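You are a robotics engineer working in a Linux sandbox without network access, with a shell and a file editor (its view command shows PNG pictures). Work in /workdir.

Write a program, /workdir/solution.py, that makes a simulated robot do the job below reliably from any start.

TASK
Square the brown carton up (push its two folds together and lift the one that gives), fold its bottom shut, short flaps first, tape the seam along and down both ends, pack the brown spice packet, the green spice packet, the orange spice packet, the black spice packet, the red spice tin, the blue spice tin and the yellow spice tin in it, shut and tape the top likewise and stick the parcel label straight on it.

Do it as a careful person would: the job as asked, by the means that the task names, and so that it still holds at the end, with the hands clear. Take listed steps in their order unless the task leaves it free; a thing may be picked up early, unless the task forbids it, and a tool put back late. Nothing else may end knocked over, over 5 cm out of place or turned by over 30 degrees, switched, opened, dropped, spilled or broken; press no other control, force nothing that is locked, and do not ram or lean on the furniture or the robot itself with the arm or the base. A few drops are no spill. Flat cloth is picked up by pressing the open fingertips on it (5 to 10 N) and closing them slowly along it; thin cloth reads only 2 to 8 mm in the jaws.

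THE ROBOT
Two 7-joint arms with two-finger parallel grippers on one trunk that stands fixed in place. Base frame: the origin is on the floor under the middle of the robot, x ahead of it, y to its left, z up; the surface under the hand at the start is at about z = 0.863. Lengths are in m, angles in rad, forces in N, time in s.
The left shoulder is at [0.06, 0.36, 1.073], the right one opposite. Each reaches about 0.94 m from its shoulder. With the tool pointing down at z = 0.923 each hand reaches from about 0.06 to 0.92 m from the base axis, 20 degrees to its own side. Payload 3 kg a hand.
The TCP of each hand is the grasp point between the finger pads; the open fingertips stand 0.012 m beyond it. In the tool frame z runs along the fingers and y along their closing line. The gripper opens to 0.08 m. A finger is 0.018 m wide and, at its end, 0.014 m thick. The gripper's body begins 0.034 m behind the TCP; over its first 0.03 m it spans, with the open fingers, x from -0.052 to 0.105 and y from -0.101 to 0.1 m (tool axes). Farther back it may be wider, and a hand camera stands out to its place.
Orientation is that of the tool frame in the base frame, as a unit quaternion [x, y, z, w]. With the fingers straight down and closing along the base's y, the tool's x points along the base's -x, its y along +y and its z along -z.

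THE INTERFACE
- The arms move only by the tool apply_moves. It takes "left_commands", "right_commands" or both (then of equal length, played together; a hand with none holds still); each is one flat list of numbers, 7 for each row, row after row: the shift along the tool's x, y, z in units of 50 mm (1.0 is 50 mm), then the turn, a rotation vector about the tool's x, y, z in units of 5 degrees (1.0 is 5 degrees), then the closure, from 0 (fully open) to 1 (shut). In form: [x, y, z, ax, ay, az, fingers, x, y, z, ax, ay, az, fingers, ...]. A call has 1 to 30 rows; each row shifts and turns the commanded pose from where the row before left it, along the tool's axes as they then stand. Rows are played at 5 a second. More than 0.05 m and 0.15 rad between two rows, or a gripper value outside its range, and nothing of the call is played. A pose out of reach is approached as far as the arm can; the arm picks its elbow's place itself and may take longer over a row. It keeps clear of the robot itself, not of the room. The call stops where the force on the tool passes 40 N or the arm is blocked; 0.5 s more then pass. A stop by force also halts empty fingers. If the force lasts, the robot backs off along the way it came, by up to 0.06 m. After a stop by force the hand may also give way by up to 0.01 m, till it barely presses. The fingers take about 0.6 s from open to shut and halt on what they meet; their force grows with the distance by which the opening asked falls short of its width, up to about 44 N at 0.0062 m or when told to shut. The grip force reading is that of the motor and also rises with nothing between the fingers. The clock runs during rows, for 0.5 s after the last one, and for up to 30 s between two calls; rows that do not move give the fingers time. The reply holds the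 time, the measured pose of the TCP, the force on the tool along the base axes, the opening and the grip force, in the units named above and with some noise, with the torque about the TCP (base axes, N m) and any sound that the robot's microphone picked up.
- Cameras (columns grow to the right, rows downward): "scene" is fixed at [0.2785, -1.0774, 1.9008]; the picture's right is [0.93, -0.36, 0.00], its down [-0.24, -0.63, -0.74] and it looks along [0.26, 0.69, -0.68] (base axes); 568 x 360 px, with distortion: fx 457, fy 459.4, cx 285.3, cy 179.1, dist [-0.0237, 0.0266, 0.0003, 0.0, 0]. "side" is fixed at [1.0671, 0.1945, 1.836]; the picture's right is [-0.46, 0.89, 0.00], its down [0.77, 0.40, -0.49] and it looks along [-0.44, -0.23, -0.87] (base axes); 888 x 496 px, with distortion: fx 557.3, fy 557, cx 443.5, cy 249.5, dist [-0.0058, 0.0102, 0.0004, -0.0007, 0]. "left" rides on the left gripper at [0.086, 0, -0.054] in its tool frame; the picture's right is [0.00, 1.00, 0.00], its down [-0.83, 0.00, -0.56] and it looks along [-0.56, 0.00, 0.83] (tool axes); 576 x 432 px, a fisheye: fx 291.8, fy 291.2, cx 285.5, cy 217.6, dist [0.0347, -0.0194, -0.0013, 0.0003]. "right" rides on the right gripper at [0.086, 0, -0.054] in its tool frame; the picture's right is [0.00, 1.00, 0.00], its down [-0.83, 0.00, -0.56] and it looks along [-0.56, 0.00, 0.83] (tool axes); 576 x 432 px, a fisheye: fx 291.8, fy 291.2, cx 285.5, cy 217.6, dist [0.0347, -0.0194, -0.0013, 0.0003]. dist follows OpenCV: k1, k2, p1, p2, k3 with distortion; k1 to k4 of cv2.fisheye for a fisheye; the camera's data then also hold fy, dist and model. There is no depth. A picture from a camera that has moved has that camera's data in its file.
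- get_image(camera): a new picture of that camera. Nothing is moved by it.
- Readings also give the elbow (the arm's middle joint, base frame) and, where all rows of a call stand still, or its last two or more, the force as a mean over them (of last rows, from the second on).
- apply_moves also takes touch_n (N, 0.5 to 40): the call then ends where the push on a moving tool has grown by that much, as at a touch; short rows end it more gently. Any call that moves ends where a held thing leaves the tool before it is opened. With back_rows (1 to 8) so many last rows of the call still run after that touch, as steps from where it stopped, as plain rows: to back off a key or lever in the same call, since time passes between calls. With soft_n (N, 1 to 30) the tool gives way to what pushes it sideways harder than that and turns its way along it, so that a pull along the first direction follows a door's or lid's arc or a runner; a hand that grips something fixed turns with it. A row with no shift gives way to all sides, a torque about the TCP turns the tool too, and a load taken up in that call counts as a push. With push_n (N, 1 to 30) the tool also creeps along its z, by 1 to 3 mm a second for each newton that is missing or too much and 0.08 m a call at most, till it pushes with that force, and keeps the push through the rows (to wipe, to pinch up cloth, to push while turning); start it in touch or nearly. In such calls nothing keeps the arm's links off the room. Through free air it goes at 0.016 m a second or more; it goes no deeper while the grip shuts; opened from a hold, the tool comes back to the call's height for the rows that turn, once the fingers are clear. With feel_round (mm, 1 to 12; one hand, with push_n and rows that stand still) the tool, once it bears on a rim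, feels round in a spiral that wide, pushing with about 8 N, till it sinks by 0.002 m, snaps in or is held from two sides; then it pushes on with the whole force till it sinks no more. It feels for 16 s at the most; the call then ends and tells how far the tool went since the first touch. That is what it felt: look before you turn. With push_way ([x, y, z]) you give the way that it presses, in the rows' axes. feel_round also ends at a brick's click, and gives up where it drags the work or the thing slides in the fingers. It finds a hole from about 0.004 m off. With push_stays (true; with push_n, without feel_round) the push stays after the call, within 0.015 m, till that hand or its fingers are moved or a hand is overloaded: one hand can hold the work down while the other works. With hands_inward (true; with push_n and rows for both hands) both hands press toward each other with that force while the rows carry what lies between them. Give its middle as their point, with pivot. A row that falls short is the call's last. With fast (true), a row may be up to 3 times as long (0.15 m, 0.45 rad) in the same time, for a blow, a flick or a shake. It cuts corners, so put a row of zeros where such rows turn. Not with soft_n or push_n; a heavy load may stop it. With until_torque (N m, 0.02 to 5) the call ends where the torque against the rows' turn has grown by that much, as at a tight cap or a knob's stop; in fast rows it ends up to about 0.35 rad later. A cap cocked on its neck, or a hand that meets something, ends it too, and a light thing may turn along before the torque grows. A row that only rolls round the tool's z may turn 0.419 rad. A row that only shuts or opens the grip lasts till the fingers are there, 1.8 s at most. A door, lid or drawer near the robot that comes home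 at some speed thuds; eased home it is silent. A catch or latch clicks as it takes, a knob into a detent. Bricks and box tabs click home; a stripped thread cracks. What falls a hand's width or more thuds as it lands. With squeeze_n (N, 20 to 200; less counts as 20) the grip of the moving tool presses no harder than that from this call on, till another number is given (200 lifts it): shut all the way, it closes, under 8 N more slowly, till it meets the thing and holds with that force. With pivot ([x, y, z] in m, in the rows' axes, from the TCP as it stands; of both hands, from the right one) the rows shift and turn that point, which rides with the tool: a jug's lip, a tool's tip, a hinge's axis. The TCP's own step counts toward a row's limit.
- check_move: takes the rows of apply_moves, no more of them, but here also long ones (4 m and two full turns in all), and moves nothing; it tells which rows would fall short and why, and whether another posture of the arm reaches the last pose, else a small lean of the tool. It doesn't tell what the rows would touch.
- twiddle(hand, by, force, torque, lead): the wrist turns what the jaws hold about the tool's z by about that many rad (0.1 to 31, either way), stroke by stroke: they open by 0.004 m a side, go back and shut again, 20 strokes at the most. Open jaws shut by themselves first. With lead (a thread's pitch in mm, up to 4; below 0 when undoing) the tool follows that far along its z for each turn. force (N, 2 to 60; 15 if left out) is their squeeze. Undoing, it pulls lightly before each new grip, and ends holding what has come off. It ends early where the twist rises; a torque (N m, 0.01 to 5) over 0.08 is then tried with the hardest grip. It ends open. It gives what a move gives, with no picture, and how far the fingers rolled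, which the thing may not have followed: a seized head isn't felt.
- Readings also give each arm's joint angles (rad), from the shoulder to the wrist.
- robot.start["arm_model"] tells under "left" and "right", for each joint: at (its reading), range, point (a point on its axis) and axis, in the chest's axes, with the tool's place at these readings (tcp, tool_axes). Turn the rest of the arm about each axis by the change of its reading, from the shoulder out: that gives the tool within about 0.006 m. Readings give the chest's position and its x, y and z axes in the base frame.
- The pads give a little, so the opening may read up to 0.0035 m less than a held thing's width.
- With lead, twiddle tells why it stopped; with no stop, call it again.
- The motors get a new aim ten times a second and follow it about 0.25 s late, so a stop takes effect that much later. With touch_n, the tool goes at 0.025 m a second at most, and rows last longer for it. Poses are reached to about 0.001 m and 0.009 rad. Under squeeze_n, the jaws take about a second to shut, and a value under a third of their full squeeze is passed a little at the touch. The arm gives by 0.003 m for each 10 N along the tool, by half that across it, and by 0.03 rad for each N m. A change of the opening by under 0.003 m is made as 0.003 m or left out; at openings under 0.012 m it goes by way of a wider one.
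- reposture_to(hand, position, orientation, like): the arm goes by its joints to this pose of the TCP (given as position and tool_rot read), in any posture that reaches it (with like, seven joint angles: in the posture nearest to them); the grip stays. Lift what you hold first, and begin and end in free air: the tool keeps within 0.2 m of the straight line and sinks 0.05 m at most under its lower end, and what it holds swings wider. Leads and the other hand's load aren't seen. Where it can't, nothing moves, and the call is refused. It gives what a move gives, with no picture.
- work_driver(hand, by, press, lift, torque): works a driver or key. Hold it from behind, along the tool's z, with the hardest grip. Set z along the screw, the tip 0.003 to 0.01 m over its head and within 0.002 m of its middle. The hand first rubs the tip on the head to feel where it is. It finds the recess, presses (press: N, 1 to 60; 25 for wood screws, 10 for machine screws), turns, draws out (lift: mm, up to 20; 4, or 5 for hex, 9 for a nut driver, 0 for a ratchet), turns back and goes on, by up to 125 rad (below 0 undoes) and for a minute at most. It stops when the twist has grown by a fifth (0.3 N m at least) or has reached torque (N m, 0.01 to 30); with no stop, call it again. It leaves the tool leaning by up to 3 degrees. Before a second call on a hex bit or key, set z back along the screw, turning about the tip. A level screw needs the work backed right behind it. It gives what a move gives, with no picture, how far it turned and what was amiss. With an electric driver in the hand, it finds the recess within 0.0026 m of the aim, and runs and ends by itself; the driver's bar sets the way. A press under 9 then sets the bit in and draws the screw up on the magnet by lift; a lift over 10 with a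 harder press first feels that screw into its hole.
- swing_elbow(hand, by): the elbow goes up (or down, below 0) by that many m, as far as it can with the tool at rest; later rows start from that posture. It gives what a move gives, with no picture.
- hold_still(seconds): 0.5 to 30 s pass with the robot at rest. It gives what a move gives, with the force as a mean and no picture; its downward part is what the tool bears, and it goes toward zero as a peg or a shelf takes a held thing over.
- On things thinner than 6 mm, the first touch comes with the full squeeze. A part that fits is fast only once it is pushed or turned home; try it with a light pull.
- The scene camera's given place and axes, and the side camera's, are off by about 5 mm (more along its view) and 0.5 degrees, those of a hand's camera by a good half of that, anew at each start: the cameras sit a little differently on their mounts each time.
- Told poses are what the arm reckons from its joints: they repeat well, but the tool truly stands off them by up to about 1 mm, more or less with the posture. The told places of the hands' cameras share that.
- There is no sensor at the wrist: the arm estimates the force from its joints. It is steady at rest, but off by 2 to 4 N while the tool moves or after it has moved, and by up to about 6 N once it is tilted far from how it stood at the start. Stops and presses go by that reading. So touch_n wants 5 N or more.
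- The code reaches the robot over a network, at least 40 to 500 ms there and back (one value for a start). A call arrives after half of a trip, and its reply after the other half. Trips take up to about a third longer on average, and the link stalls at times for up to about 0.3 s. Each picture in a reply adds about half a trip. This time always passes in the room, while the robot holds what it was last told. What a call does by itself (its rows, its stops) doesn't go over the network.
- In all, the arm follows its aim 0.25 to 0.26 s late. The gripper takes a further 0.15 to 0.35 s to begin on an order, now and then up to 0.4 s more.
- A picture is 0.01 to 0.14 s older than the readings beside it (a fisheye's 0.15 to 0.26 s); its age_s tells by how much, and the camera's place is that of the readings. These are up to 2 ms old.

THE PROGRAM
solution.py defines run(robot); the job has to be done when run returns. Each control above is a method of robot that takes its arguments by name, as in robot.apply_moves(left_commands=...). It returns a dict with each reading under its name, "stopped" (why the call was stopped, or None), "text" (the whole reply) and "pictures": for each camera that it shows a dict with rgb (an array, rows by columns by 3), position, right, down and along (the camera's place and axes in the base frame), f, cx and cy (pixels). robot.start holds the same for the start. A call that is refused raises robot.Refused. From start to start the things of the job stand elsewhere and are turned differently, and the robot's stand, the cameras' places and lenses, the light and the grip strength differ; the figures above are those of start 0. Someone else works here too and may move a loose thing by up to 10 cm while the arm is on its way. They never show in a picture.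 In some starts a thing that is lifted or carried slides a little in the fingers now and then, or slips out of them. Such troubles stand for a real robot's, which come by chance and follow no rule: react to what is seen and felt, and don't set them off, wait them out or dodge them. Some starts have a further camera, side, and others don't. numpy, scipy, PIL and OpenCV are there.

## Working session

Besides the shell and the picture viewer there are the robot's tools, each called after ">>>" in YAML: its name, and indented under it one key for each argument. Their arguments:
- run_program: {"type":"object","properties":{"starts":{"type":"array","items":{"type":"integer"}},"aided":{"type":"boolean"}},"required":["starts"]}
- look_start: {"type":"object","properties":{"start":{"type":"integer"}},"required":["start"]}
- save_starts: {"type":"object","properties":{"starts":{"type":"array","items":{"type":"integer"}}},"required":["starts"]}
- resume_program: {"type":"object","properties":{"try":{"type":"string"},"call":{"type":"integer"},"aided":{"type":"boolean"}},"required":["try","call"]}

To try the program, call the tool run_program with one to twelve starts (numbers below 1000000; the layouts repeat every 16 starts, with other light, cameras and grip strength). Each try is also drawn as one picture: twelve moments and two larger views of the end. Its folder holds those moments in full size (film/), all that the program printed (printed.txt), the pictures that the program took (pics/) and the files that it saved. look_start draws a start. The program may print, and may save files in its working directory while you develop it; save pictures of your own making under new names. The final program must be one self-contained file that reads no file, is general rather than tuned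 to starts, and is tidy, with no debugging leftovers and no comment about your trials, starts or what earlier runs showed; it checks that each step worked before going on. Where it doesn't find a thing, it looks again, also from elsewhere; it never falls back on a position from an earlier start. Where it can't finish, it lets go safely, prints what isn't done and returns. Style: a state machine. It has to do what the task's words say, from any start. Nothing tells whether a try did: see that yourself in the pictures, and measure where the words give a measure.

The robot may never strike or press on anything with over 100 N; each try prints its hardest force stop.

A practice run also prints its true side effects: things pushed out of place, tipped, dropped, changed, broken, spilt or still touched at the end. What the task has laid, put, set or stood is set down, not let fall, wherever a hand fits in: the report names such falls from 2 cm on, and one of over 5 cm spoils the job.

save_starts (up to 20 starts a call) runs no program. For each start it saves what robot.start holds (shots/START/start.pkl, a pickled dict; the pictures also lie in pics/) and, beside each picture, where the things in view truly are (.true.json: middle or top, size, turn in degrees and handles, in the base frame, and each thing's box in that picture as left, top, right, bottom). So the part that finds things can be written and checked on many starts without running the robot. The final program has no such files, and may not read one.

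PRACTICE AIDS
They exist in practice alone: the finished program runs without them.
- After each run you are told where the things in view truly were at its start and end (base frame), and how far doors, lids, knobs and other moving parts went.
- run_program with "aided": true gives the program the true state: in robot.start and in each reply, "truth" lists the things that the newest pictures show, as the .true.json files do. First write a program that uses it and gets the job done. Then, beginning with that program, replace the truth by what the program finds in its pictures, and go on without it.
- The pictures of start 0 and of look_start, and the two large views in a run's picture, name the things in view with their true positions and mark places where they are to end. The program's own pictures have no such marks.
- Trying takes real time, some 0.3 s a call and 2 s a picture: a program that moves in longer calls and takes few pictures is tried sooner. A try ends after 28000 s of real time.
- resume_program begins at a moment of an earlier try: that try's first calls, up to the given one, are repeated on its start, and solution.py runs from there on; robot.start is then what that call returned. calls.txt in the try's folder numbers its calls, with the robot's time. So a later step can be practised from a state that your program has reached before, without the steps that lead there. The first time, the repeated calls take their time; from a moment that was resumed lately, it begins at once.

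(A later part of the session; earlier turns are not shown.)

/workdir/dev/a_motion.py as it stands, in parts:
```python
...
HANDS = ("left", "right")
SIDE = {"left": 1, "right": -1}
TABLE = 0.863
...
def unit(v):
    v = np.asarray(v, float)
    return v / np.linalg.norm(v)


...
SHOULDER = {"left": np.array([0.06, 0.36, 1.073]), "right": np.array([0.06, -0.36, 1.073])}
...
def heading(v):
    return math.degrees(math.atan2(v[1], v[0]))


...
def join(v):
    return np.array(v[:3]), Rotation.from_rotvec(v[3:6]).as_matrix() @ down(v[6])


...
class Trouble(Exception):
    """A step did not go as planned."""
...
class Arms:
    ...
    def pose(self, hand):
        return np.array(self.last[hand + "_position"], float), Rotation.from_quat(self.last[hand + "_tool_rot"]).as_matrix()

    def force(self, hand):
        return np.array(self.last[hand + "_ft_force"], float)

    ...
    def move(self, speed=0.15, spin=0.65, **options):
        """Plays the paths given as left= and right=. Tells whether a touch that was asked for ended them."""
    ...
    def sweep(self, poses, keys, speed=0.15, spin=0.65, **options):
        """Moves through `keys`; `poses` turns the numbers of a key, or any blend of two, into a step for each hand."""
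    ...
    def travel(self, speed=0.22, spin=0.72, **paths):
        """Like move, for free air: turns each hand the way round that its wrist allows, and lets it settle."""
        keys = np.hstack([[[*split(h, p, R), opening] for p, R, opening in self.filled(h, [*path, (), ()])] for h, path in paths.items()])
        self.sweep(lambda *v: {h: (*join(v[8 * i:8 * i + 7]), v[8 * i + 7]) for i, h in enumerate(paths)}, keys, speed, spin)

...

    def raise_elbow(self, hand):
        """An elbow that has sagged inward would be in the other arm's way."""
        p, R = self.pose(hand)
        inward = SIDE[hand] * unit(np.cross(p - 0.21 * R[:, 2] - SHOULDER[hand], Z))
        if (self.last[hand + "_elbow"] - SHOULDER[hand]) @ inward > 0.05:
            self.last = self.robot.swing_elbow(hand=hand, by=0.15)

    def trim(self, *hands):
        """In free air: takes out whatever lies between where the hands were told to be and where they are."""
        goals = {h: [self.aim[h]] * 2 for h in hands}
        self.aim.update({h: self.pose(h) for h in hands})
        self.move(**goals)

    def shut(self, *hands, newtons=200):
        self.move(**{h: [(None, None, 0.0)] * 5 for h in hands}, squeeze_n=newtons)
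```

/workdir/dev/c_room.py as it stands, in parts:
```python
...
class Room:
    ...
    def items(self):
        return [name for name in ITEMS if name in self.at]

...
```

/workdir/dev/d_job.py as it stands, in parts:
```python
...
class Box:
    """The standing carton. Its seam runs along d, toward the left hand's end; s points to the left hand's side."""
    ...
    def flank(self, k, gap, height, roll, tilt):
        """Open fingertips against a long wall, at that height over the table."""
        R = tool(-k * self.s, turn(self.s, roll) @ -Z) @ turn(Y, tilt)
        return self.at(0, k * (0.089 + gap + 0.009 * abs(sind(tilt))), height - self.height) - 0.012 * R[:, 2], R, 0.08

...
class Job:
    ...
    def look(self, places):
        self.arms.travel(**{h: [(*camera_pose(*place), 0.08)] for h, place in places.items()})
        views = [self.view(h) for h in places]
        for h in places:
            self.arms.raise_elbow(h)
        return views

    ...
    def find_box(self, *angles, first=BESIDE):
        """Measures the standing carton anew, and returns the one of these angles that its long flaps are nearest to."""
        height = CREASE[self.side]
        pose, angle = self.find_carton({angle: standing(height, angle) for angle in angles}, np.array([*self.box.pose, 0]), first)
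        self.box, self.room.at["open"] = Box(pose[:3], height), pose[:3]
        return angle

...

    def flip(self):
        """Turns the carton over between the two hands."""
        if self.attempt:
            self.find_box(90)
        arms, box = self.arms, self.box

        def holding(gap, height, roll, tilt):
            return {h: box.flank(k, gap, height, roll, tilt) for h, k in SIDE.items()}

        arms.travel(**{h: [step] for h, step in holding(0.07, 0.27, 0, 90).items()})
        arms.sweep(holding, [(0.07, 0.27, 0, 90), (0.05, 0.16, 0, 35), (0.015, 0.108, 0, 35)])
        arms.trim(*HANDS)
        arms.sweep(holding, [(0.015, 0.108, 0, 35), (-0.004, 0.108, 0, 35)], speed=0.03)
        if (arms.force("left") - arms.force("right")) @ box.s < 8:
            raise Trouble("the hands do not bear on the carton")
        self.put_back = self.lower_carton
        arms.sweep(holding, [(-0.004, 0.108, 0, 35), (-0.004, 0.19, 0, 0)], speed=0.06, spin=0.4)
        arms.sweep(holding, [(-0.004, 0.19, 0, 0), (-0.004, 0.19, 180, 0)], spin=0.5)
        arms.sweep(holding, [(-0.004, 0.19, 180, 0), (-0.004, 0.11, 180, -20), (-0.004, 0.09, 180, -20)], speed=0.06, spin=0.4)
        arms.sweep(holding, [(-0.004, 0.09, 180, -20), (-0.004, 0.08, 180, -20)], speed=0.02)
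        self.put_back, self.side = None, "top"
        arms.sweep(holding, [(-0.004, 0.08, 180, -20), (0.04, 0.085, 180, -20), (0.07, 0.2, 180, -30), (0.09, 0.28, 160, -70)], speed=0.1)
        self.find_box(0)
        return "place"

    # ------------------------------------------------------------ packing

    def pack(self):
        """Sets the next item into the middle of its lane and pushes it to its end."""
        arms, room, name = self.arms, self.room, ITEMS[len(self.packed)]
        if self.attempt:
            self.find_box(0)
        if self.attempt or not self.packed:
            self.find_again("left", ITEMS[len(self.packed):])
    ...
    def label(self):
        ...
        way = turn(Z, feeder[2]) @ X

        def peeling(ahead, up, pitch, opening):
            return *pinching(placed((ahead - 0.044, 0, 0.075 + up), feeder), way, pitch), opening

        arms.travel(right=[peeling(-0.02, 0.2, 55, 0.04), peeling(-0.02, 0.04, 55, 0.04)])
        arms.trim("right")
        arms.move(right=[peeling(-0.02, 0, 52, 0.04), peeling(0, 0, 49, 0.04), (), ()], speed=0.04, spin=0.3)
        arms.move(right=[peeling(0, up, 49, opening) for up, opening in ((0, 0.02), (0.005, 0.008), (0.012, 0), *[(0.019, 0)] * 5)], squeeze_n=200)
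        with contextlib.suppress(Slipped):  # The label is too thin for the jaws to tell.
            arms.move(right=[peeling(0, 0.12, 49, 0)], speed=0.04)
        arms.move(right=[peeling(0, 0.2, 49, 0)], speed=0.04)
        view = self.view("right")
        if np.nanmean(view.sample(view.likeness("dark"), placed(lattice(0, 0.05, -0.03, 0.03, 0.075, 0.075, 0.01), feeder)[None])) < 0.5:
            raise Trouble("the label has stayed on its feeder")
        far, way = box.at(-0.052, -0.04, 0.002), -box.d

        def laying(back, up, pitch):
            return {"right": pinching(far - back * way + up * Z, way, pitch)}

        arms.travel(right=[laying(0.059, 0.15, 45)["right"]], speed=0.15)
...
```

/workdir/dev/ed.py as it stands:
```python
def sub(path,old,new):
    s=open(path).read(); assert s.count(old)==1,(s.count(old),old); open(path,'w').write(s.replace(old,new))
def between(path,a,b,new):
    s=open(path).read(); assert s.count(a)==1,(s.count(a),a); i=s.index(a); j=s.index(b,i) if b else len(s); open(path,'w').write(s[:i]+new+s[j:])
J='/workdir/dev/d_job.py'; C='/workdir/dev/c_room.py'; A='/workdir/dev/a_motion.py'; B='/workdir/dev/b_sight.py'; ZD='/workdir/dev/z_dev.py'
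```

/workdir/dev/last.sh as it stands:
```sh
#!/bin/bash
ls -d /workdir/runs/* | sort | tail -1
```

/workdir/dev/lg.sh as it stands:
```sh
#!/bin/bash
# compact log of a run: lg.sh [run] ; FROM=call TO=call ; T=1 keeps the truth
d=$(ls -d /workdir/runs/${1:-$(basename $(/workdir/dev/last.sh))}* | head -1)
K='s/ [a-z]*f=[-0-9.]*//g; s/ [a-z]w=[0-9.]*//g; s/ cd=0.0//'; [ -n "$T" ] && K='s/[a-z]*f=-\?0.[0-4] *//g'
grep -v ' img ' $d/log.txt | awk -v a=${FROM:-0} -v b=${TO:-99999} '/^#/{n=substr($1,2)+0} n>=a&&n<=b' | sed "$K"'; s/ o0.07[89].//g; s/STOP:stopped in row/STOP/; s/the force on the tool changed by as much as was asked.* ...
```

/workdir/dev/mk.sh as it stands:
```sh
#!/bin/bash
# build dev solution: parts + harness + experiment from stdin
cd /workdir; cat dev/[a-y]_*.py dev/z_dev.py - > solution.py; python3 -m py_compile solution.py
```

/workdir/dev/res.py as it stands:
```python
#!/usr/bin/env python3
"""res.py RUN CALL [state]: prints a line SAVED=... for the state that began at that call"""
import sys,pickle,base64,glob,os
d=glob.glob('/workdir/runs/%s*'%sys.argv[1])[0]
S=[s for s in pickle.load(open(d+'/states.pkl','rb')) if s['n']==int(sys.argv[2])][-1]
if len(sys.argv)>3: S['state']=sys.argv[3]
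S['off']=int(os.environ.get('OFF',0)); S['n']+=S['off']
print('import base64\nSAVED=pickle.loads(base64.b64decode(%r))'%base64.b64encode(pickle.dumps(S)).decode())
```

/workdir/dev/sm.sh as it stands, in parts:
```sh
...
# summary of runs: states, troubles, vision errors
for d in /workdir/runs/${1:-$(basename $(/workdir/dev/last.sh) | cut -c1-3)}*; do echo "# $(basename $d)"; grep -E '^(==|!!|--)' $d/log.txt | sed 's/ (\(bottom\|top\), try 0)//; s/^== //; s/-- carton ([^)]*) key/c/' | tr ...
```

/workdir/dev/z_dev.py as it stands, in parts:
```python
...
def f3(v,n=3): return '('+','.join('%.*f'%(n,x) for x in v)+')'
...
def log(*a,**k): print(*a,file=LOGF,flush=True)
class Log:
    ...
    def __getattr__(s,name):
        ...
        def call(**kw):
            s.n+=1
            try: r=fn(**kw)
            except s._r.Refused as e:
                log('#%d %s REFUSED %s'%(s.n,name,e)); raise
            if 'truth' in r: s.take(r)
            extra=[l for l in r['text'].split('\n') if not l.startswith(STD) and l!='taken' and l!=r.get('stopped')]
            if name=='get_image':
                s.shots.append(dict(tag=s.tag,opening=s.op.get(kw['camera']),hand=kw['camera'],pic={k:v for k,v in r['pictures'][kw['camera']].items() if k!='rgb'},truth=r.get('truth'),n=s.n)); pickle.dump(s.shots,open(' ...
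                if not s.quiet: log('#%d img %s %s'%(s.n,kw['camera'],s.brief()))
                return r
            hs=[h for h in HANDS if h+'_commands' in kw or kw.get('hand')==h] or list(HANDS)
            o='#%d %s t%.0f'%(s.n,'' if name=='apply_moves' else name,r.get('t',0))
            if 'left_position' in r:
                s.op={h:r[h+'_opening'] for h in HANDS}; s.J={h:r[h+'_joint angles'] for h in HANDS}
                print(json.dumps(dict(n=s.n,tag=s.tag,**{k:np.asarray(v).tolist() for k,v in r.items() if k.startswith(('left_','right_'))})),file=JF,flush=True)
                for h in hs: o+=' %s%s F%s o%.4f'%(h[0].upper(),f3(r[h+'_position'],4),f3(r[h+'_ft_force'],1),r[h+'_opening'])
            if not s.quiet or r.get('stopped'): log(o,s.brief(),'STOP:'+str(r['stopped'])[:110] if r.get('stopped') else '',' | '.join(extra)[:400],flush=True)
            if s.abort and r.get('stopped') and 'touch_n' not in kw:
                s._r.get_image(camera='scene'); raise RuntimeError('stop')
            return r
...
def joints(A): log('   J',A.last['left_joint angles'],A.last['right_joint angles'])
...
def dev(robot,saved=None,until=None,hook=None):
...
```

```bash
cd /workdir && for s in 16 19 21 22 27 17; do echo "# $s"; awk '/^== flip/{f=1;k=0} f&&/^#/&&!/img/{k++; if(k>=4&&k<=10) print} /^== place/{f=0}' runs/072_start$s/log.txt | sed 's/ [a-z]*[fw]=[-0-9.]*//g; s/ o0.0[0-9]*//g; s/ t[0-9]* L(0.[0-9]*,0.[0-9]*,/ (/; s/R([^)]*)//' | cut -c1-95 | head -7; done; FROM=192 TO=200 W=200 T=1 dev/lg.sh 072_start17 | sed 's/ [a-z]*[fw]=[-0-9.]*//g; s/ o0.0[0-9]*//g'
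```

```text
# 16
#148  (0.9777) F(0.7,9.0,-1.7)  F(0.8,-1.8,2.4) C(0.536,-0.068,0.999) y-3 t90  
#149  (1.0521) F(1.6,10.6,-3.2)  F(0.9,-2.2,2.3) C(0.534,-0.066,1.039) y-3 t90  
#150  (1.0524) F(-1.5,8.9,-2.3)  F(2.3,-3.8,5.3) C(0.535,-0.067,1.065) y177 t90  
#151  (1.0524) F(-1.0,8.7,-2.9)  F(3.2,-5.9,2.5) C(0.539,-0.067,1.065) y177 t90  
#152  (0.9570) F(-0.3,9.0,-0.3)  F(0.6,-4.1,1.0) C(0.542,-0.068,0.915) y177 t90  
#153  (0.9476) F(-1.4,9.8,-1.2)  F(2.5,-5.4,3.9) C(0.542,-0.068,0.915) y177 t90  
#154  (1.1534) F(-0.4,1.7,0.0)  F(2.2,1.6,0.0) C(0.542,-0.068,0.915) y177 t90  
# 19
#268  (0.9785) F(-0.4,7.0,0.8)  F(1.5,-9.1,0.5) C(0.535,-0.071,0.999) y-4 t90  
#269  (1.0532) F(-0.1,5.1,0.3)  F(3.4,-8.9,-0.5) C(0.536,-0.071,1.039) y-3 t90  
#270  (1.0523) F(-0.2,6.5,0.6)  F(4.2,-9.2,1.2) C(0.537,-0.071,1.064) y176 t89  
#271  (1.0528) F(1.5,5.9,1.4)  F(4.3,-8.5,1.3) C(0.540,-0.071,1.064) y176 t89  
#272  (0.9576) F(0.1,5.9,3.0)  F(2.9,-8.5,2.3) C(0.536,-0.071,0.915) y176 t90  
#273  (0.9479) F(1.0,6.6,2.4)  F(2.1,-7.3,2.0) C(0.536,-0.071,0.915) y177 t90  
#274  (1.1546) F(-0.1,-1.1,0.8)  F(0.9,-1.7,-0.6) C(0.536,-0.071,0.915) y177 t90  
# 21
#185  (0.9786) F(-1.1,5.9,-0.8)  F(1.0,-7.0,-0.6) C(0.532,-0.072,0.999) y-3 t90  
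#186  (1.0525) F(-0.3,3.9,-2.6)  F(2.2,-6.1,-1.8) C(0.533,-0.072,1.038) y-2 t90  
#187  (1.0519) F(0.7,5.2,-4.0)  F(2.7,-6.1,-0.2) C(0.530,-0.073,1.064) y177 t89  
#188  (1.0523) F(0.8,3.8,-1.7)  F(2.7,-6.8,-0.6) C(0.533,-0.072,1.064) y177 t89  
#189  (0.9580) F(0.6,5.9,-0.8)  F(2.1,-6.7,1.5) C(0.533,-0.072,0.915) y178 t90  
#190  (0.9476) F(0.0,4.3,-1.7)  F(1.6,-6.5,1.6) C(0.533,-0.072,0.915) y178 t90  
#191  (1.1549) F(-1.5,0.4,-3.8)  F(2.5,2.1,1.5) C(0.533,-0.072,0.915) y178 t90  
# 22
#365  (0.9773) F(0.3,8.5,0.3)  F(-0.7,-9.5,-1.3) C(0.533,-0.069,0.999) y-3 t90  
#366  (1.0515) F(-0.8,10.0,-1.8)  F(-0.5,-11.9,-3.2) C(0.533,-0.069,1.039) y-3 t90  
#367  (1.0522) F(3.8,10.4,-0.3)  F(-3.4,-11.3,-3.3) C(0.533,-0.069,1.064) y177 t90  
#368  (1.0520) F(2.4,10.6,-0.8)  F(-2.5,-9.9,-3.2) C(0.536,-0.069,1.064) y177 t90  
#369  (0.9565) F(0.1,10.7,0.2)  F(-1.1,-10.6,0.5) C(0.536,-0.070,0.915) y177 t90  
#370  (0.9467) F(0.0,10.1,0.4)  F(-1.0,-10.3,-1.2) C(0.536,-0.070,0.915) y177 t90  
#371  (1.1536) F(1.5,1.7,-0.5)  F(0.4,-0.5,-0.5) C(0.536,-0.069,0.915) y177 t90  
# 27
#139  (0.9778) F(0.1,5.1,0.1)  F(-1.3,-10.6,-0.3) C(0.534,-0.068,0.999) y-3 t90  
#140  (1.0525) F(0.3,5.9,-0.6)  F(-1.8,-11.0,-0.8) C(0.534,-0.068,1.040) y-3 t90  
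#141  (1.0525) F(0.0,5.7,-0.6)  F(-1.5,-11.7,0.3) C(0.532,-0.068,1.064) y177 t90  
#142  (1.0525) F(0.0,6.0,0.3)  F(-0.8,-12.2,0.6) C(0.536,-0.068,1.064) y177 t90  
#143  (0.9569) F(-0.5,4.3,1.0)  F(-1.3,-10.6,0.8) C(0.537,-0.068,0.915) y177 t90  
#144  (0.9466) F(-0.4,5.2,1.2)  F(-2.0,-10.5,0.7) C(0.537,-0.068,0.915) y177 t90  
#145  (1.1546) F(0.4,0.0,0.7)  F(0.1,-1.7,0.1) C(0.537,-0.068,0.915) y177 t90  
# 17
#172  (0.9778) F(-1.7,12.5,0.1)  F(-3.0,-5.4,0.3) C(0.534,-0.070,0.999) y-3 t90  
#173  (1.0528) F(1.3,13.1,1.7)  F(-2.3,-4.2,0.6) C(0.534,-0.070,1.040) y-3 t90  
#174  (1.0516) F(-0.1,14.8,-0.1)  F(-1.2,-4.7,0.2) C(0.537,-0.071,1.065) y176 t89  
#175  (1.0520) F(-1.6,14.9,2.7)  F(-3.0,-5.6,1.6) C(0.540,-0.071,1.064) y177 t89  
#176  (0.9798) F(-1.8,5.2,2.1)  F(-0.2,3.9,0.7) C(0.541,-0.070,0.915) y176 t90 STOP:stopped in 
#178  (0.9391) F(-1.1,6.1,2.5)  F(-1.3,1.7,1.9) C(0.541,-0.070,0.915) y176 t90 STOP:stopped in 
#179  (0.9528) F(-1.1,4.0,3.0) C(0.541,-0.069,0.915) y176 t90  
#192  t519 L(0.5524,0.1149,1.0526) F(-0.4,9.9,2.8) R(0.5389,-0.0806,1.0517) F(-1.6,-0.4,1.3) C(0.417,-0.061,0.939) y176 t90  
#193  t522 L(0.5520,0.1202,0.9567) F(-0.4,10.5,2.8) R(0.5388,-0.0849,0.9559) F(-2.7,-5.0,0.4) C(0.392,-0.060,0.915) y176 t90  
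#194  t524 L(0.5526,0.1204,0.9469) F(-0.4,12.7,3.5) R(0.5385,-0.0847,0.9465) F(-2.4,-4.7,-1.1) C(0.392,-0.060,0.915) y177 t90  
#195  t528 L(0.5546,0.2082,1.1547) F(0.3,1.3,-1.4) R(0.5295,-0.1736,1.1530) F(-1.0,2.6,-1.8) C(0.392,-0.060,0.915) y176 t90  
#196  t534 L(0.5310,0.2091,1.3131) F(0.1,1.3,-0.8) R(0.5310,-0.2096,1.3126) F(-0.7,3.4,0.0) C(0.392,-0.060,0.915) y176 t90  
-- carton (0.397,0.028,177.200,0.429) key 0 err(-1,1,1.2)
== place (top, try 0) @198
#199  t540 L(0.2765,0.0330,1.0828) F(-1.0,0.1,-0.3) R(0.5190,0.0213,1.0820) F(0.0,0.8,0.2) C(0.392,-0.060,0.915) y176 t90  
#200  t541 L(0.2755,0.0334,1.0817) F(-0.7,-0.1,-0.6) R(0.5192,0.0217,1.0818) F(0.7,1.3,-0.5) C(0.392,-0.060,0.915) y176 t90  
```

```bash
cd /workdir && awk '/^== flip/{f=1;k=0} f&&/^#/&&!/img/{k++; if(k>=4&&k<=9) print} /^== place/{f=0}' runs/063_start18/log.txt | sed 's/ [a-z]*[fw]=[-0-9.]*//g; s/ o0.0[0-9]*//g' | cut -c1-150; grep -E "C\(" runs/034*/printed.txt runs/034*/log.txt 2>/dev/null | tail -14 | sed 's/^[^#]*//; s/ [a-z]*[fw]=[-0-9.]*//g; s/ o0.0[0-9]*//g' | cut -c1-150; grep -n "def turn_over" -A28 dev/old_job.txt | cut -c1-200; sed -n 175,178p runs/072_start17/calls.txt | cut -c1-400
```

```text
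#141  t389 L(0.5573,0.1200,0.9780) F(1.2,8.8,3.4) R(0.5227,-0.0845,0.9776) F(-2.3,-9.4,0.8) C(0.523,-0.068,0.999) y-10 t90  
#142  t392 L(0.5577,0.1171,1.0524) F(2.3,9.6,1.1) R(0.5234,-0.0816,1.0520) F(-2.0,-9.1,-0.7) C(0.524,-0.068,1.039) y-10 t90  
#143  t399 L(0.5573,0.1170,1.0520) F(1.4,10.0,2.4) R(0.5234,-0.0818,1.0522) F(-2.6,-10.1,-0.1) C(0.524,-0.068,1.065) y170 t90  
#144  t401 L(0.5572,0.1171,1.0526) F(3.6,9.4,2.1) R(0.5234,-0.0817,1.0522) F(-2.8,-10.0,-0.4) C(0.528,-0.068,1.064) y170 t90  
#145  t404 L(0.5578,0.1195,0.9572) F(1.3,7.6,2.6) R(0.5221,-0.0836,0.9566) F(-1.5,-9.5,1.7) C(0.528,-0.068,0.915) y170 t90  
#146  t405 L(0.5570,0.1196,0.9472) F(1.9,7.8,3.0) R(0.5223,-0.0838,0.9468) F(-1.4,-8.7,1.7) C(0.528,-0.068,0.915) y170 t90  
#1  t312 L(0.5004,0.2000,1.1696) F(-2.6,-1.2,-1.7) R(0.5000,-0.1491,1.1695) F(-0.6,1.1,-1.2) C(0.524,-0.054,0.999) y-8 t90  
#2  t316 L(0.5542,0.1495,0.9876) F(-0.5,-2.9,0.7) R(0.5186,-0.0850,0.9874) F(-0.5,-1.4,-2.6) C(0.524,-0.054,0.999) y-8 t90  
#3  t316 L(0.5537,0.1499,0.9886) F(0.4,-2.4,1.1) R(0.5194,-0.0853,0.9888) F(0.8,-1.4,-2.2) C(0.524,-0.054,0.999) y-8 t90  
#4  t318 L(0.5529,0.1348,0.9888) F(0.1,5.7,0.0) R(0.5228,-0.0696,0.9879) F(-0.5,-11.5,-2.6) C(0.524,-0.053,0.999) y-8 t90  
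#5  t320 L(0.5519,0.1325,1.0530) F(1.5,4.7,-0.2) R(0.5231,-0.0672,1.0529) F(0.4,-10.3,-3.6) C(0.523,-0.053,1.048) y-9 t90  
#6 img scene C(0.523,-0.053,1.048) y-9 t90
#7  t324 L(0.5524,0.1323,1.0534) F(1.0,4.4,0.0) R(0.5229,-0.0673,1.0527) F(-1.0,-11.2,-3.4) C(0.520,-0.053,1.055) y-24 t90  
#8 img scene C(0.520,-0.053,1.055) y-24 t90
#9  t328 L(0.5527,0.1330,1.0527) F(1.9,3.9,-0.2) R(0.5230,-0.0667,1.0531) F(-1.6,-10.5,-2.1) C(0.527,-0.053,1.058) y172 t90  
#10  t331 L(0.5527,0.1344,0.9436) F(1.0,4.7,0.8) R(0.5228,-0.0692,0.9429) F(-1.7,-9.7,-1.3) C(0.528,-0.054,0.915) y172 t90  
#11 img scene C(0.528,-0.054,0.915) y172 t90
#12  t332 L(0.5523,0.1347,0.9356) F(1.7,5.5,0.9) R(0.5232,-0.0694,0.9362) F(-1.4,-10.7,-0.6) C(0.528,-0.054,0.915) y172 t90  
#13  t337 L(0.5640,0.2189,1.1555) F(0.0,-1.9,-1.3) R(0.5099,-0.1547,1.1553) F(-1.3,1.4,-0.6) C(0.528,-0.054,0.915) y172 t90  
#14 img scene C(0.528,-0.054,0.915) y172 t90
160:    def turn_over(self, box):
161-        def poses(gap, height, roll, tilt):
162-            return {h: (*self.side_pose(box, k, gap, height, roll, tilt), 0.08) for h, k in SIDE.items()}
163-        A = self.arms
164-        A.sweep(poses, [(0.07, 0.27, 0, 90), (0.05, 0.16, 0, 25), (0.015, 0.12, 0, 25)])
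165-        A.trim(*HANDS)
166-        A.sweep(poses, [(0.015, 0.12, 0, 25), (-0.004, 0.12, 0, 25)], speed=0.03)
167-        A.sweep(poses, [(-0.004, 0.12, 0, 25), (-0.004, 0.19, 0, 0)], speed=0.06, spin=0.4)
168-        self.robot.get_image(camera="scene")
169-        A.sweep(poses, [(-0.004, 0.19, 0, 0), (-0.004, 0.19, 90, 0)], spin=0.5)
170-        self.robot.get_image(camera="scene")
171-        A.sweep(poses, [(-0.004, 0.19, 90, 0), (-0.004, 0.19, 180, 0)], spin=0.5)
172-        A.sweep(poses, [(-0.004, 0.19, 180, 0), (-0.004, 0.1, 180, -20), (-0.004, 0.075, 180, -20)], speed=0.06, spin=0.4)
173-        self.robot.get_image(camera="scene")
174-        A.sweep(poses, [(-0.004, 0.075, 180, -20), (-0.004, 0.068, 180, -20)], speed=0.02)
175-        A.sweep(poses, [(-0.004, 0.068, 180, -20), (0.04, 0.072, 180, -20), (0.07, 0.2, 180, -30), (0.09, 0.28, 180, -90)], speed=0.1)
176-
177-    def slot_pose(self, box, lane, tilt, width, level=0.0):
178-        """Hand in the carton, as far toward one end as its body allows, with the item it holds just above the floor."""
179-        R = tool(-Z * cosd(tilt) + box.d * sind(tilt), -lane * box.s)
180-        t = abs(tilt)
181-        along = math.copysign(0.116 - 0.1 * cosd(t) + 0.034 * sind(t), tilt)
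182-        z = 0.0075 + level + 0.039 * cosd(t) + width / 2 * sind(t)
183-        return box.at(along, lane * 0.027, z - box.height), R
184-
185-    def pack(self, box, item, lane, tilt, level=0.0):
186-        A = self.arms
187-        p, yaw, width = item
188-        goal, Q = self.slot_pose(box, lane, tilt, width, level)
175 476.0 s apply_moves
176 478.8 s apply_moves
177 479.1 s get_image
178 482.1 s apply_moves
```

```bash
cd /workdir && (dev/res.py 072_start17 168; cat <<'E'
def hook(j,r):
    def flip():
        arms,box=j.arms,j.box
        def holding(gap, height, roll, tilt): return {h: box.flank(k, gap, height, roll, tilt) for h, k in SIDE.items()}
        arms.travel(**{h: [step] for h, step in holding(0.07, 0.27, 0, 90).items()})
        arms.sweep(holding, [(0.07, 0.27, 0, 90), (0.05, 0.16, 0, 35), (0.015, 0.108, 0, 35)])
        arms.trim(*HANDS)
        arms.sweep(holding, [(0.015, 0.108, 0, 35), (-0.004, 0.108, 0, 35)], speed=0.03)
        r.get_image(camera='scene')
        K=np.linspace((-0.004, 0.108, 0, 35), (-0.004, 0.19, 0, 0),7)
        for a,b in zip(K,K[1:]): arms.sweep(holding,[a,b], speed=0.06, spin=0.4); log(b)
        r.get_image(camera='scene')
        arms.sweep(holding, [(-0.004, 0.19, 0, 0), (-0.004, 0.19, 180, 0)], spin=0.5)
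        K=np.linspace((-0.004, 0.19, 180, 0), (-0.004, 0.11, 180, -20),6)
        for a,b in zip(K,K[1:]): arms.sweep(holding,[a,b], speed=0.06, spin=0.4); log(b)
        r.get_image(camera='scene')
        raise Halt
    j.flip=flip
def run(robot): dev(robot,SAVED,hook=hook)
E
) | dev/mk.sh
```

```text
(no output)
```

>>> resume_program:
  try: "072_start17"
  call: 168
  aided: true

```text
start 17: the program ran to its end; ended at 492 s after 21 calls; force stops 0; side effects: parcel back top is still touched; parcel front top is still touched; picture: runs/073_start17/film.png
truly, at the start (base frame, m): brown carton middle [0.629, -0.116, 0.865], turned -58.0 degrees; spice packet middle [0.874, 0.287, 0.882], turned -166.0 degrees; brown carton inside top [0.591, -0.14, 0.951], turned -58.0 degrees; spice packet middle [0.425, 0.051, 0.882], turned 24.0 degrees; spice packet middle [0.657, 0.184, 0.882], turned -171.0 degrees; spice packet middle [0.781, 0.154, 0.882], turned -98.0 degrees; spice tin middle [0.608, 0.086, 0.882], turned -100.0 degrees; spice tin middle [0.618, 0.306, 0.882], turned 50.0 degrees; spice tin middle [0.467, 0.267, 0.882], turned -22.0 degrees; parcel label middle [0.767, -0.65, 0.938], turned -81.0 degrees; brown carton left bottom flap middle [0.534, -0.134, 0.872], turned to 0.0 degrees (shut 90.0, open 0.0); brown carton front bottom flap middle [0.549, -0.166, 0.865], turned to 0.0 degrees (shut 90.0, open 0.0); brown carton back bottom flap middle [0.639, -0.31, 0.875], turned to 0.0 degrees (shut 90.0, open 0.0); brown carton left wall middle [0.61, -0.087, 0.872], turned to 2.0 degrees (shut 90.0, open 0.0); brown carton right bottom flap middle [0.661, -0.338, 0.868], turned to -0.0 degrees (shut 90.0, open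 0.0); brown carton back wall middle [0.719, -0.261, 0.875], turned to 178.0 degrees (shut 90.0, open 0.0)
truly, at the end (base frame, m): brown carton middle [0.542, -0.07, 0.915], turned 177.0 degrees; spice packet middle [0.726, 0.295, 0.882], turned -90.0 degrees; brown carton inside top [0.547, 0.017, 0.871], turned 177.0 degrees; spice packet middle [0.346, 0.137, 0.882], turned 45.0 degrees; spice packet middle [0.625, 0.217, 0.882], turned -180.0 degrees; spice packet middle [0.781, 0.154, 0.882], turned -98.0 degrees; spice tin middle [0.526, 0.356, 0.882], turned -88.0 degrees; spice tin middle [0.618, 0.306, 0.882], turned 50.0 degrees; spice tin middle [0.467, 0.267, 0.882], turned -22.0 degrees; parcel label middle [0.767, -0.65, 0.938], turned -81.0 degrees; brown carton back top flap middle [0.547, 0.102, 1.009], turned to 2.7 degrees (shut 90.0, open 0.0); brown carton front top flap middle [0.542, -0.068, 1.009], turned to 2.8 degrees (shut 90.0, open 0.0); brown carton back wall middle [0.547, 0.104, 0.915], turned to 91.5 degrees (shut 90.0, open 0.0); brown carton front bottom flap middle [0.544, -0.027, 0.865], turned to 90.2 degrees (shut 90.0, open 0.0); brown carton back bottom flap middle [0.545, 0.061, 0.865], turned to 90.2 degrees (shut 90.0, open 0.0); brown carton right top flap middle [0.424, 0.024, 1.005], turned to 1.1 degrees (shut 90.0, open 0.0)
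truly, parts that move: brown carton left bottom flap turns from 90 (shut) to 0 (open) degrees: 0 at the start, -0.6 to 119.9 on the way, 90 at the end; brown carton front bottom flap turns from 90 (shut) to 0 (open) degrees: 0 at the start, 0 to 90.3 on the way, 90.2 at the end; brown carton back bottom flap turns from 90 (shut) to 0 (open) degrees: 0 at the start, -0.9 to 90.3 on the way, 90.2 at the end; brown carton left wall turns from 90 (shut) to 0 (open) degrees: 2 at the start, 2 to 131.6 on the way, 88.7 at the end; brown carton right bottom flap turns from 90 (shut) to 0 (open) degrees: -0 at the start, -2.1 to 115.6 on the way, 89.9 at the end; brown carton back wall turns from 90 (shut) to 0 (open) degrees: 178 at the start, 48.4 to 178 on the way, 91.5 at the end; brown carton right top flap turns from 90 (shut) to 0 (open) degrees: -0 at the start, -0 to 1.1 on the way, 1.1 at the end; brown carton back top flap turns from 90 (shut) to 0 (open) degrees: 0 at the start, 0 to 2.7 on the way, 2.7 at the end
```

```bash
cd /workdir && W=200 T=1 dev/lg.sh 073 | sed 's/ [a-z]*[fw]=[-0-9.]*//g; s/ o0.0[0-9]*//g'; ls runs/073*/pics
```

```text
#169 hold_still t457 L(0.3816,0.1486,1.1806) F(-0.6,2.0,-0.4) R(0.6986,-0.1089,1.1882) F(-1.2,1.5,0.3) C(0.534,-0.070,0.999) y-3 t90
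#170  t459 L(0.5505,0.1845,1.1372) F(-1.6,-0.7,-0.1) R(0.5300,-0.1518,1.1459) F(-1.2,1.6,-0.5) C(0.534,-0.070,0.999) y-3 t90  
#171  t463 L(0.5471,0.1349,0.9707) F(-1.6,3.5,1.7) R(0.5327,-0.1020,0.9798) F(-1.1,3.7,1.0) C(0.534,-0.070,0.999) y-3 t90  
#172  t464 L(0.5476,0.1357,0.9778) F(-2.5,2.6,0.7) R(0.5339,-0.1024,0.9773) F(-1.5,3.6,0.8) C(0.534,-0.070,0.999) y-3 t90  
#173  t466 L(0.5472,0.1202,0.9778) F(-0.8,11.3,0.7) R(0.5356,-0.0867,0.9775) F(-1.7,-4.6,0.5) C(0.534,-0.070,0.999) y-3 t90  
#175  t468 L(0.5475,0.1199,0.9900) F(-0.2,11.3,0.1) R(0.5363,-0.0871,0.9901) F(-1.0,-5.1,-0.2) C(0.534,-0.070,0.999) y-3 t90  
[-4.00000000e-03  1.21666667e-01  0.00000000e+00  2.91666667e+01]
#176  t469 L(0.5471,0.1195,1.0033) F(-0.8,11.2,1.0) R(0.5362,-0.0865,1.0033) F(-1.7,-3.9,-0.1) C(0.534,-0.070,0.999) y-3 t90  
[-4.00000000e-03  1.35333333e-01  0.00000000e+00  2.33333333e+01]
#177  t471 L(0.5480,0.1197,1.0160) F(0.3,11.8,1.3) R(0.5368,-0.0856,1.0150) F(-1.3,-6.2,-1.1) C(0.534,-0.070,1.000) y-3 t90  
[-4.00e-03  1.49e-01  0.00e+00  1.75e+01]
#178  t472 L(0.5480,0.1187,1.0277) F(-0.1,12.7,1.1) R(0.5364,-0.0857,1.0273) F(-1.7,-3.5,-1.2) C(0.534,-0.070,1.013) y-3 t90  
[-4.00000000e-03  1.62666667e-01  0.00000000e+00  1.16666667e+01]
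#179  t474 L(0.5482,0.1178,1.0406) F(-1.0,12.5,0.0) R(0.5364,-0.0849,1.0401) F(-1.1,-3.3,-0.6) C(0.534,-0.070,1.027) y-3 t90  
[-4.00000000e-03  1.76333333e-01  0.00000000e+00  5.83333333e+00]
#180  t475 L(0.5476,0.1173,1.0526) F(1.2,13.6,1.9) R(0.5364,-0.0842,1.0516) F(-3.0,-4.9,0.4) C(0.534,-0.070,1.040) y-3 t90  
[-0.004  0.19   0.     0.   ]
#182  t483 L(0.5474,0.1168,1.0524) F(-2.0,15.0,1.3) R(0.5364,-0.0847,1.0517) F(0.7,-5.7,1.9) C(0.536,-0.070,1.065) y177 t90  
#183  t484 L(0.5479,0.1172,1.0522) F(-0.9,12.8,2.7) R(0.5364,-0.0843,1.0519) F(0.3,-4.2,0.2) C(0.540,-0.070,1.065) y177 t90  
#184  t486 L(0.5477,0.1175,1.0369) F(-1.5,13.6,4.1) R(0.5367,-0.0851,1.0372) F(-1.1,-2.2,-1.3) C(0.540,-0.071,1.049) y177 t90  
[-4.00e-03  1.74e-01  1.80e+02 -4.00e+00]
#185  t487 L(0.5474,0.1182,1.0224) F(-1.3,13.5,3.1) R(0.5359,-0.0853,1.0223) F(-0.6,-4.3,-1.0) C(0.540,-0.070,1.034) y177 t90  
[-4.00e-03  1.58e-01  1.80e+02 -8.00e+00]
#186  t488 L(0.5479,0.1182,1.0070) F(-1.3,13.7,3.0) R(0.5368,-0.0862,1.0072) F(-2.2,-3.2,-1.4) C(0.541,-0.071,1.017) y177 t90  
[-4.00e-03  1.42e-01  1.80e+02 -1.20e+01]
#187  t490 L(0.5480,0.1196,0.9921) F(-1.6,13.1,2.4) R(0.5363,-0.0857,0.9918) F(-3.3,-2.6,-0.7) C(0.540,-0.070,1.001) y177 t90  
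[-4.00e-03  1.26e-01  1.80e+02 -1.60e+01]
#188  t491 L(0.5475,0.1192,0.9774) F(-1.1,10.9,3.7) R(0.5357,-0.0850,0.9766) F(-2.3,-1.1,-0.4) C(0.542,-0.070,0.915) y177 t90  
[-4.0e-03  1.1e-01  1.8e+02 -2.0e+01]
== end @189
214_scene.json
214_scene.png
221_scene.json
221_scene.png
229_scene.json
229_scene.png
```

```bash
cd /workdir
python3 - <<'E'
exec(open('dev/ed.py').read())
between(J,'    def flip(self):','    # ------------------------------------------------------------ packing','''    def flip(self):
        """Turns the carton over between the fingertips, which hold it only while they stand nearly square on its walls."""
        if self.attempt:
            self.find_box(90 if self.side == "bottom" else 0)
        if self.side == "top":
            return "place"
        arms, start = self.arms, self.box

        def holding(gap, height, roll, tilt):
            box = Box(start.pose - 0.015 * start.s * roll / 180, start.height)
            return {h: box.flank(k, gap, height, roll, tilt) for h, k in SIDE.items()}

        arms.travel(**{h: [step] for h, step in holding(0.07, 0.27, 0, 90).items()})
        arms.sweep(holding, [(0.07, 0.27, 0, 90), (0.05, 0.18, 0, 35), (0.015, 0.137, 0, 14)])
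        arms.trim(*HANDS)
        arms.sweep(holding, [(0.015, 0.137, 0, 14), (0.005, 0.127, 0, 14), (-0.004, 0.127, 0, 14)], speed=0.03)
        if (arms.force("left") - arms.force("right")) @ start.s < 8:
            raise Trouble("the hands do not bear on the carton")
        self.put_back = self.lower_carton
        arms.sweep(holding, [(-0.004, 0.127, 0, 14), (-0.004, 0.19, 0, 0)], speed=0.06, spin=0.4)
        arms.sweep(holding, [(-0.004, 0.19, 0, 0), (-0.004, 0.19, 180, 0)], spin=0.5)
        self.side = "top"
        arms.sweep(holding, [(-0.004, 0.19, 180, 0), (-0.004, 0.1, 180, -14), (-0.004, 0.078, 180, -14)], speed=0.06, spin=0.4)
        arms.sweep(holding, [(-0.004, 0.078, 180, -14), (-0.004, 0.063, 180, -14)], speed=0.02)
        self.put_back = None
        arms.sweep(holding, [(-0.004, 0.063, 180, -14), (0.008, 0.066, 180, -14), (0.03, 0.11, 180, -22), (0.07, 0.2, 180, -30), (0.09, 0.28, 160, -70)], speed=0.1)
        self.find_box(0)
        return "place"

''')
sub(J,'''        arms.move(right=[peeling(0, up, 49, opening) for up, opening in ((0, 0.02), (0.005, 0.008), (0.012, 0), *[(0.019, 0)] * 5)], squeeze_n=200)
        with contextlib.suppress(Slipped):  # The label is too thin for the jaws to tell.
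            arms.move(right=[peeling(0, 0.12, 49, 0)], speed=0.04)
        arms.move(right=[peeling(0, 0.2, 49, 0)], speed=0.04)
''','''        arms.move(right=[peeling(0, 0, 49, 0.02)] * 3 + [peeling(0.002, 0.01, 49, 0.02), peeling(0.006, 0.02, 49, 0.02)], speed=0.03)
        arms.shut("right")
        with contextlib.suppress(Slipped):  # The label is too thin for the jaws to tell.
            arms.move(right=[peeling(0.006, 0.12, 49, 0)], speed=0.04)
        arms.move(right=[peeling(0, 0.2, 49, 0)], speed=0.04)
''')
between(A,'    def raise_elbow(self, hand):','    def trim(self','''    def raise_elbow(self, hand):
        """An elbow that has sagged inward would be in the other arm's way."""
        p, R = self.pose(hand)
        inward = SIDE[hand] * unit(np.cross(p - 0.21 * R[:, 2] - SHOULDER[hand], Z))
        if (self.last[hand + "_elbow"] - SHOULDER[hand]) @ inward > 0.05:
            self.last = self.robot.swing_elbow(hand=hand, by=0.15)

    def unwind(self, hand):
        """High over the table: sets the elbow back on top where the joints of the upper arm have wound up."""
        (p, R), joints = self.aim[hand], self.last[hand + "_joint angles"]
        if abs(joints[2]) > 0.4 and p[2] > TABLE + 0.27:
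            like = [math.radians(heading(p - 0.21 * R[:, 2] - SHOULDER[hand])), -0.3, 0, 2, 0, 1.3, joints[6]]
            with contextlib.suppress(self.robot.Refused):
                self.last = self.robot.reposture_to(hand=hand, position=p.tolist(), orientation=Rotation.from_matrix(R).as_quat().tolist(), like=like)
                self.aim[hand] = self.pose(hand)

''')
sub(J,'''            self.arms.raise_elbow(h)
        return views''','''            self.arms.unwind(h)
        return views''')
sub(ZD,'''            if not s.quiet or r.get('stopped'): log(''','''            if name=='reposture_to': o+=' J'+f3(s.J[kw['hand']],2)
            if not s.quiet or r.get('stopped'): log(''')
E
python3 - <<'E'
import json,glob,numpy as np
for f in sorted(glob.glob('/workdir/runs/072*/readings.txt'))[:8]:
    D=[json.loads(l) for l in open(f)]
    o=[]
    for d in D:
        if abs(d['right_position'][2]-1.3125)<0.003 and abs(d['right_position'][1]+0.21)<0.005 and abs(d['left_position'][2]-1.3125)<0.003: o.append('%s %.1f/%.1f'%(d['tag'][:3],d['left_joint angles'][2],d['right_joint angles'][2]))
    print(f[18:25],' '.join(o)[:260])
E
(dev/res.py 072_start17 168; echo "def run(robot): dev(robot,SAVED,until='pack')") | dev/mk.sh
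```

```text
start16 sli 0.0/-0.1 squ 0.3/-0.0 sta 0.3/-0.0 sta 0.3/0.0 pla 0.4/0.3 fol 0.6/0.3 fol 0.6/0.3 fli -0.2/-0.0 pla -0.1/0.0 pla -0.0/0.0 pla -0.1/0.1 fol 0.1/0.3 tap 0.1/0.3
start17 sli 0.0/-0.0 squ 0.3/-0.1 sta 0.3/-0.1 sta 0.3/-0.0 pla 0.3/0.3 fol 0.6/0.3 fli -0.2/0.0 fli -0.5/-0.2 pla -0.4/-0.2 pac -0.5/-0.2 pla -0.3/-0.2 fol -1.0/0.3
start19 sli 0.3/-0.1 squ 0.5/0.3 sta 0.5/0.3 sta 0.2/0.4 pla 0.2/0.8 pla 0.2/0.7 fol 0.3/0.7 fol 0.3/0.5 fli -0.2/0.1 pla -0.1/0.0 pac 0.2/0.0 pac 0.4/0.0 pla -0.0/0.0 pla -0.1/0.1 fol 0.1/0.3 tap 0.1/0.1 tap 0.1/0.0
start21 sli 0.1/-0.2 squ 0.3/0.7 squ 0.3/0.2 sta 0.3/0.3 sta 0.3/0.3 pla 0.4/0.7 pla 0.4/0.4 fol 0.6/0.4 fli -0.4/0.0 pla -0.3/-0.0 pla -0.5/-0.0 pla -0.5/0.1 fol -0.2/0.6 fol -0.2/0.2
start22 sli 0.4/-0.1 squ 0.5/0.5 sta 0.5/0.5 sta 0.1/0.6 sta 0.1/0.2 pla 0.1/0.5 fol 0.3/0.6 fli -0.4/0.1 pla -0.3/0.1 pla -0.4/0.1 pla -0.5/0.2 fol -0.2/0.7 fol -0.2/0.3 lab -0.2/0.3 lab -0.2/0.6 smo -0.2/0.3
start24 sli -0.2/-0.0 squ 0.1/-0.2 sta 0.1/-0.2 sta 0.1/0.0 pla 0.1/0.3 fol 0.2/0.3 tap 0.2/0.3 tap 0.2/0.5 tap 0.2/0.5 tap 0.2/0.5
start27 sli 0.2/-0.1 squ 0.4/-0.1 sta 0.4/-0.1 sta 0.3/0.1 pla 0.3/0.3 fol 0.5/0.4 fli -0.2/0.1 pla -0.2/-0.0 pac -0.1/-0.0 pac -0.0/-0.0 pac 0.1/-0.0 pac 0.1/-0.0
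start30 sli 0.1/-0.0 squ 0.4/-0.1 sta 0.4/-0.1 sta 0.5/0.0 pla 0.6/0.3 fol 0.8/-0.9 fol 0.6/-0.9
```

>>> resume_program:
  try: "072_start17"
  call: 168
  aided: true

```text
start 17: the program ran to its end; ended at 519 s after 24 calls; force stops 0; side effects: none; picture: runs/074_start17/film.png
truly, at the start (base frame, m): brown carton middle [0.629, -0.116, 0.865], turned -58.0 degrees; spice packet middle [0.874, 0.287, 0.882], turned -166.0 degrees; brown carton inside top [0.591, -0.14, 0.951], turned -58.0 degrees; spice packet middle [0.425, 0.051, 0.882], turned 24.0 degrees; spice packet middle [0.657, 0.184, 0.882], turned -171.0 degrees; spice packet middle [0.781, 0.154, 0.882], turned -98.0 degrees; spice tin middle [0.608, 0.086, 0.882], turned -100.0 degrees; spice tin middle [0.618, 0.306, 0.882], turned 50.0 degrees; spice tin middle [0.467, 0.267, 0.882], turned -22.0 degrees; parcel label middle [0.767, -0.65, 0.938], turned -81.0 degrees; brown carton left bottom flap middle [0.534, -0.134, 0.872], turned to 0.0 degrees (shut 90.0, open 0.0); brown carton front bottom flap middle [0.549, -0.166, 0.865], turned to 0.0 degrees (shut 90.0, open 0.0); brown carton back bottom flap middle [0.639, -0.31, 0.875], turned to 0.0 degrees (shut 90.0, open 0.0); brown carton left wall middle [0.61, -0.087, 0.872], turned to 2.0 degrees (shut 90.0, open 0.0); brown carton right bottom flap middle [0.661, -0.338, 0.868], turned to -0.0 degrees (shut 90.0, open 0.0); brown carton back wall middle [0.719, -0.261, 0.875], turned to 178.0 degrees (shut 90.0, open 0.0)
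truly, at the end (base frame, m): brown carton middle [0.463, -0.119, 0.915], turned 143.0 degrees; spice packet middle [0.726, 0.295, 0.882], turned -90.0 degrees; brown carton inside top [0.516, -0.049, 0.871], turned 143.0 degrees; spice packet middle [0.346, 0.137, 0.882], turned 45.0 degrees; spice packet middle [0.625, 0.217, 0.882], turned -180.0 degrees; spice packet middle [0.781, 0.154, 0.882], turned -98.0 degrees; spice tin middle [0.526, 0.356, 0.882], turned -88.0 degrees; spice tin middle [0.618, 0.306, 0.882], turned 50.0 degrees; spice tin middle [0.467, 0.267, 0.882], turned -22.0 degrees; parcel label middle [0.767, -0.65, 0.938], turned -81.0 degrees; brown carton front top flap middle [0.464, -0.118, 1.009], turned to 0.6 degrees (shut 90.0, open 0.0); brown carton left top flap middle [0.613, -0.122, 1.005], turned to -1.5 degrees (shut 90.0, open 0.0); brown carton back top flap middle [0.565, 0.022, 1.009], turned to 0.8 degrees (shut 90.0, open 0.0); brown carton right top flap middle [0.416, 0.025, 1.005], turned to -1.3 degrees (shut 90.0, open 0.0); brown carton left wall middle [0.612, -0.121, 0.915], turned to 88.8 degrees (shut 90.0, open 0.0); brown carton back wall middle [0.565, 0.022, 0.915], turned to 91.2 degrees (shut 90.0, open 0.0)
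truly, parts that move: brown carton left bottom flap turns from 90 (shut) to 0 (open) degrees: 0 at the start, 0 to 90 on the way, 89.9 at the end; brown carton front bottom flap turns from 90 (shut) to 0 (open) degrees: 0 at the start, 0 to 90.3 on the way, 90.2 at the end; brown carton back bottom flap turns from 90 (shut) to 0 (open) degrees: 0 at the start, 0 to 90.3 on the way, 90.2 at the end; brown carton left wall turns from 90 (shut) to 0 (open) degrees: 2 at the start, 2 to 88.8 on the way, 88.8 at the end; brown carton right bottom flap turns from 90 (shut) to 0 (open) degrees: -0 at the start, -0 to 90 on the way, 89.9 at the end; brown carton back wall turns from 90 (shut) to 0 (open) degrees: 178 at the start, 91.2 to 178 on the way, 91.2 at the end; brown carton right wall turns from 90 (shut) to 0 (open) degrees: 88.7 at the start, 88.7 to 88.8 on the way, 88.8 at the end; brown carton back top flap turns from 90 (shut) to 0 (open) degrees: 0.8 at the start, 0.8 to 0.8 on the way, 0.8 at the end
```

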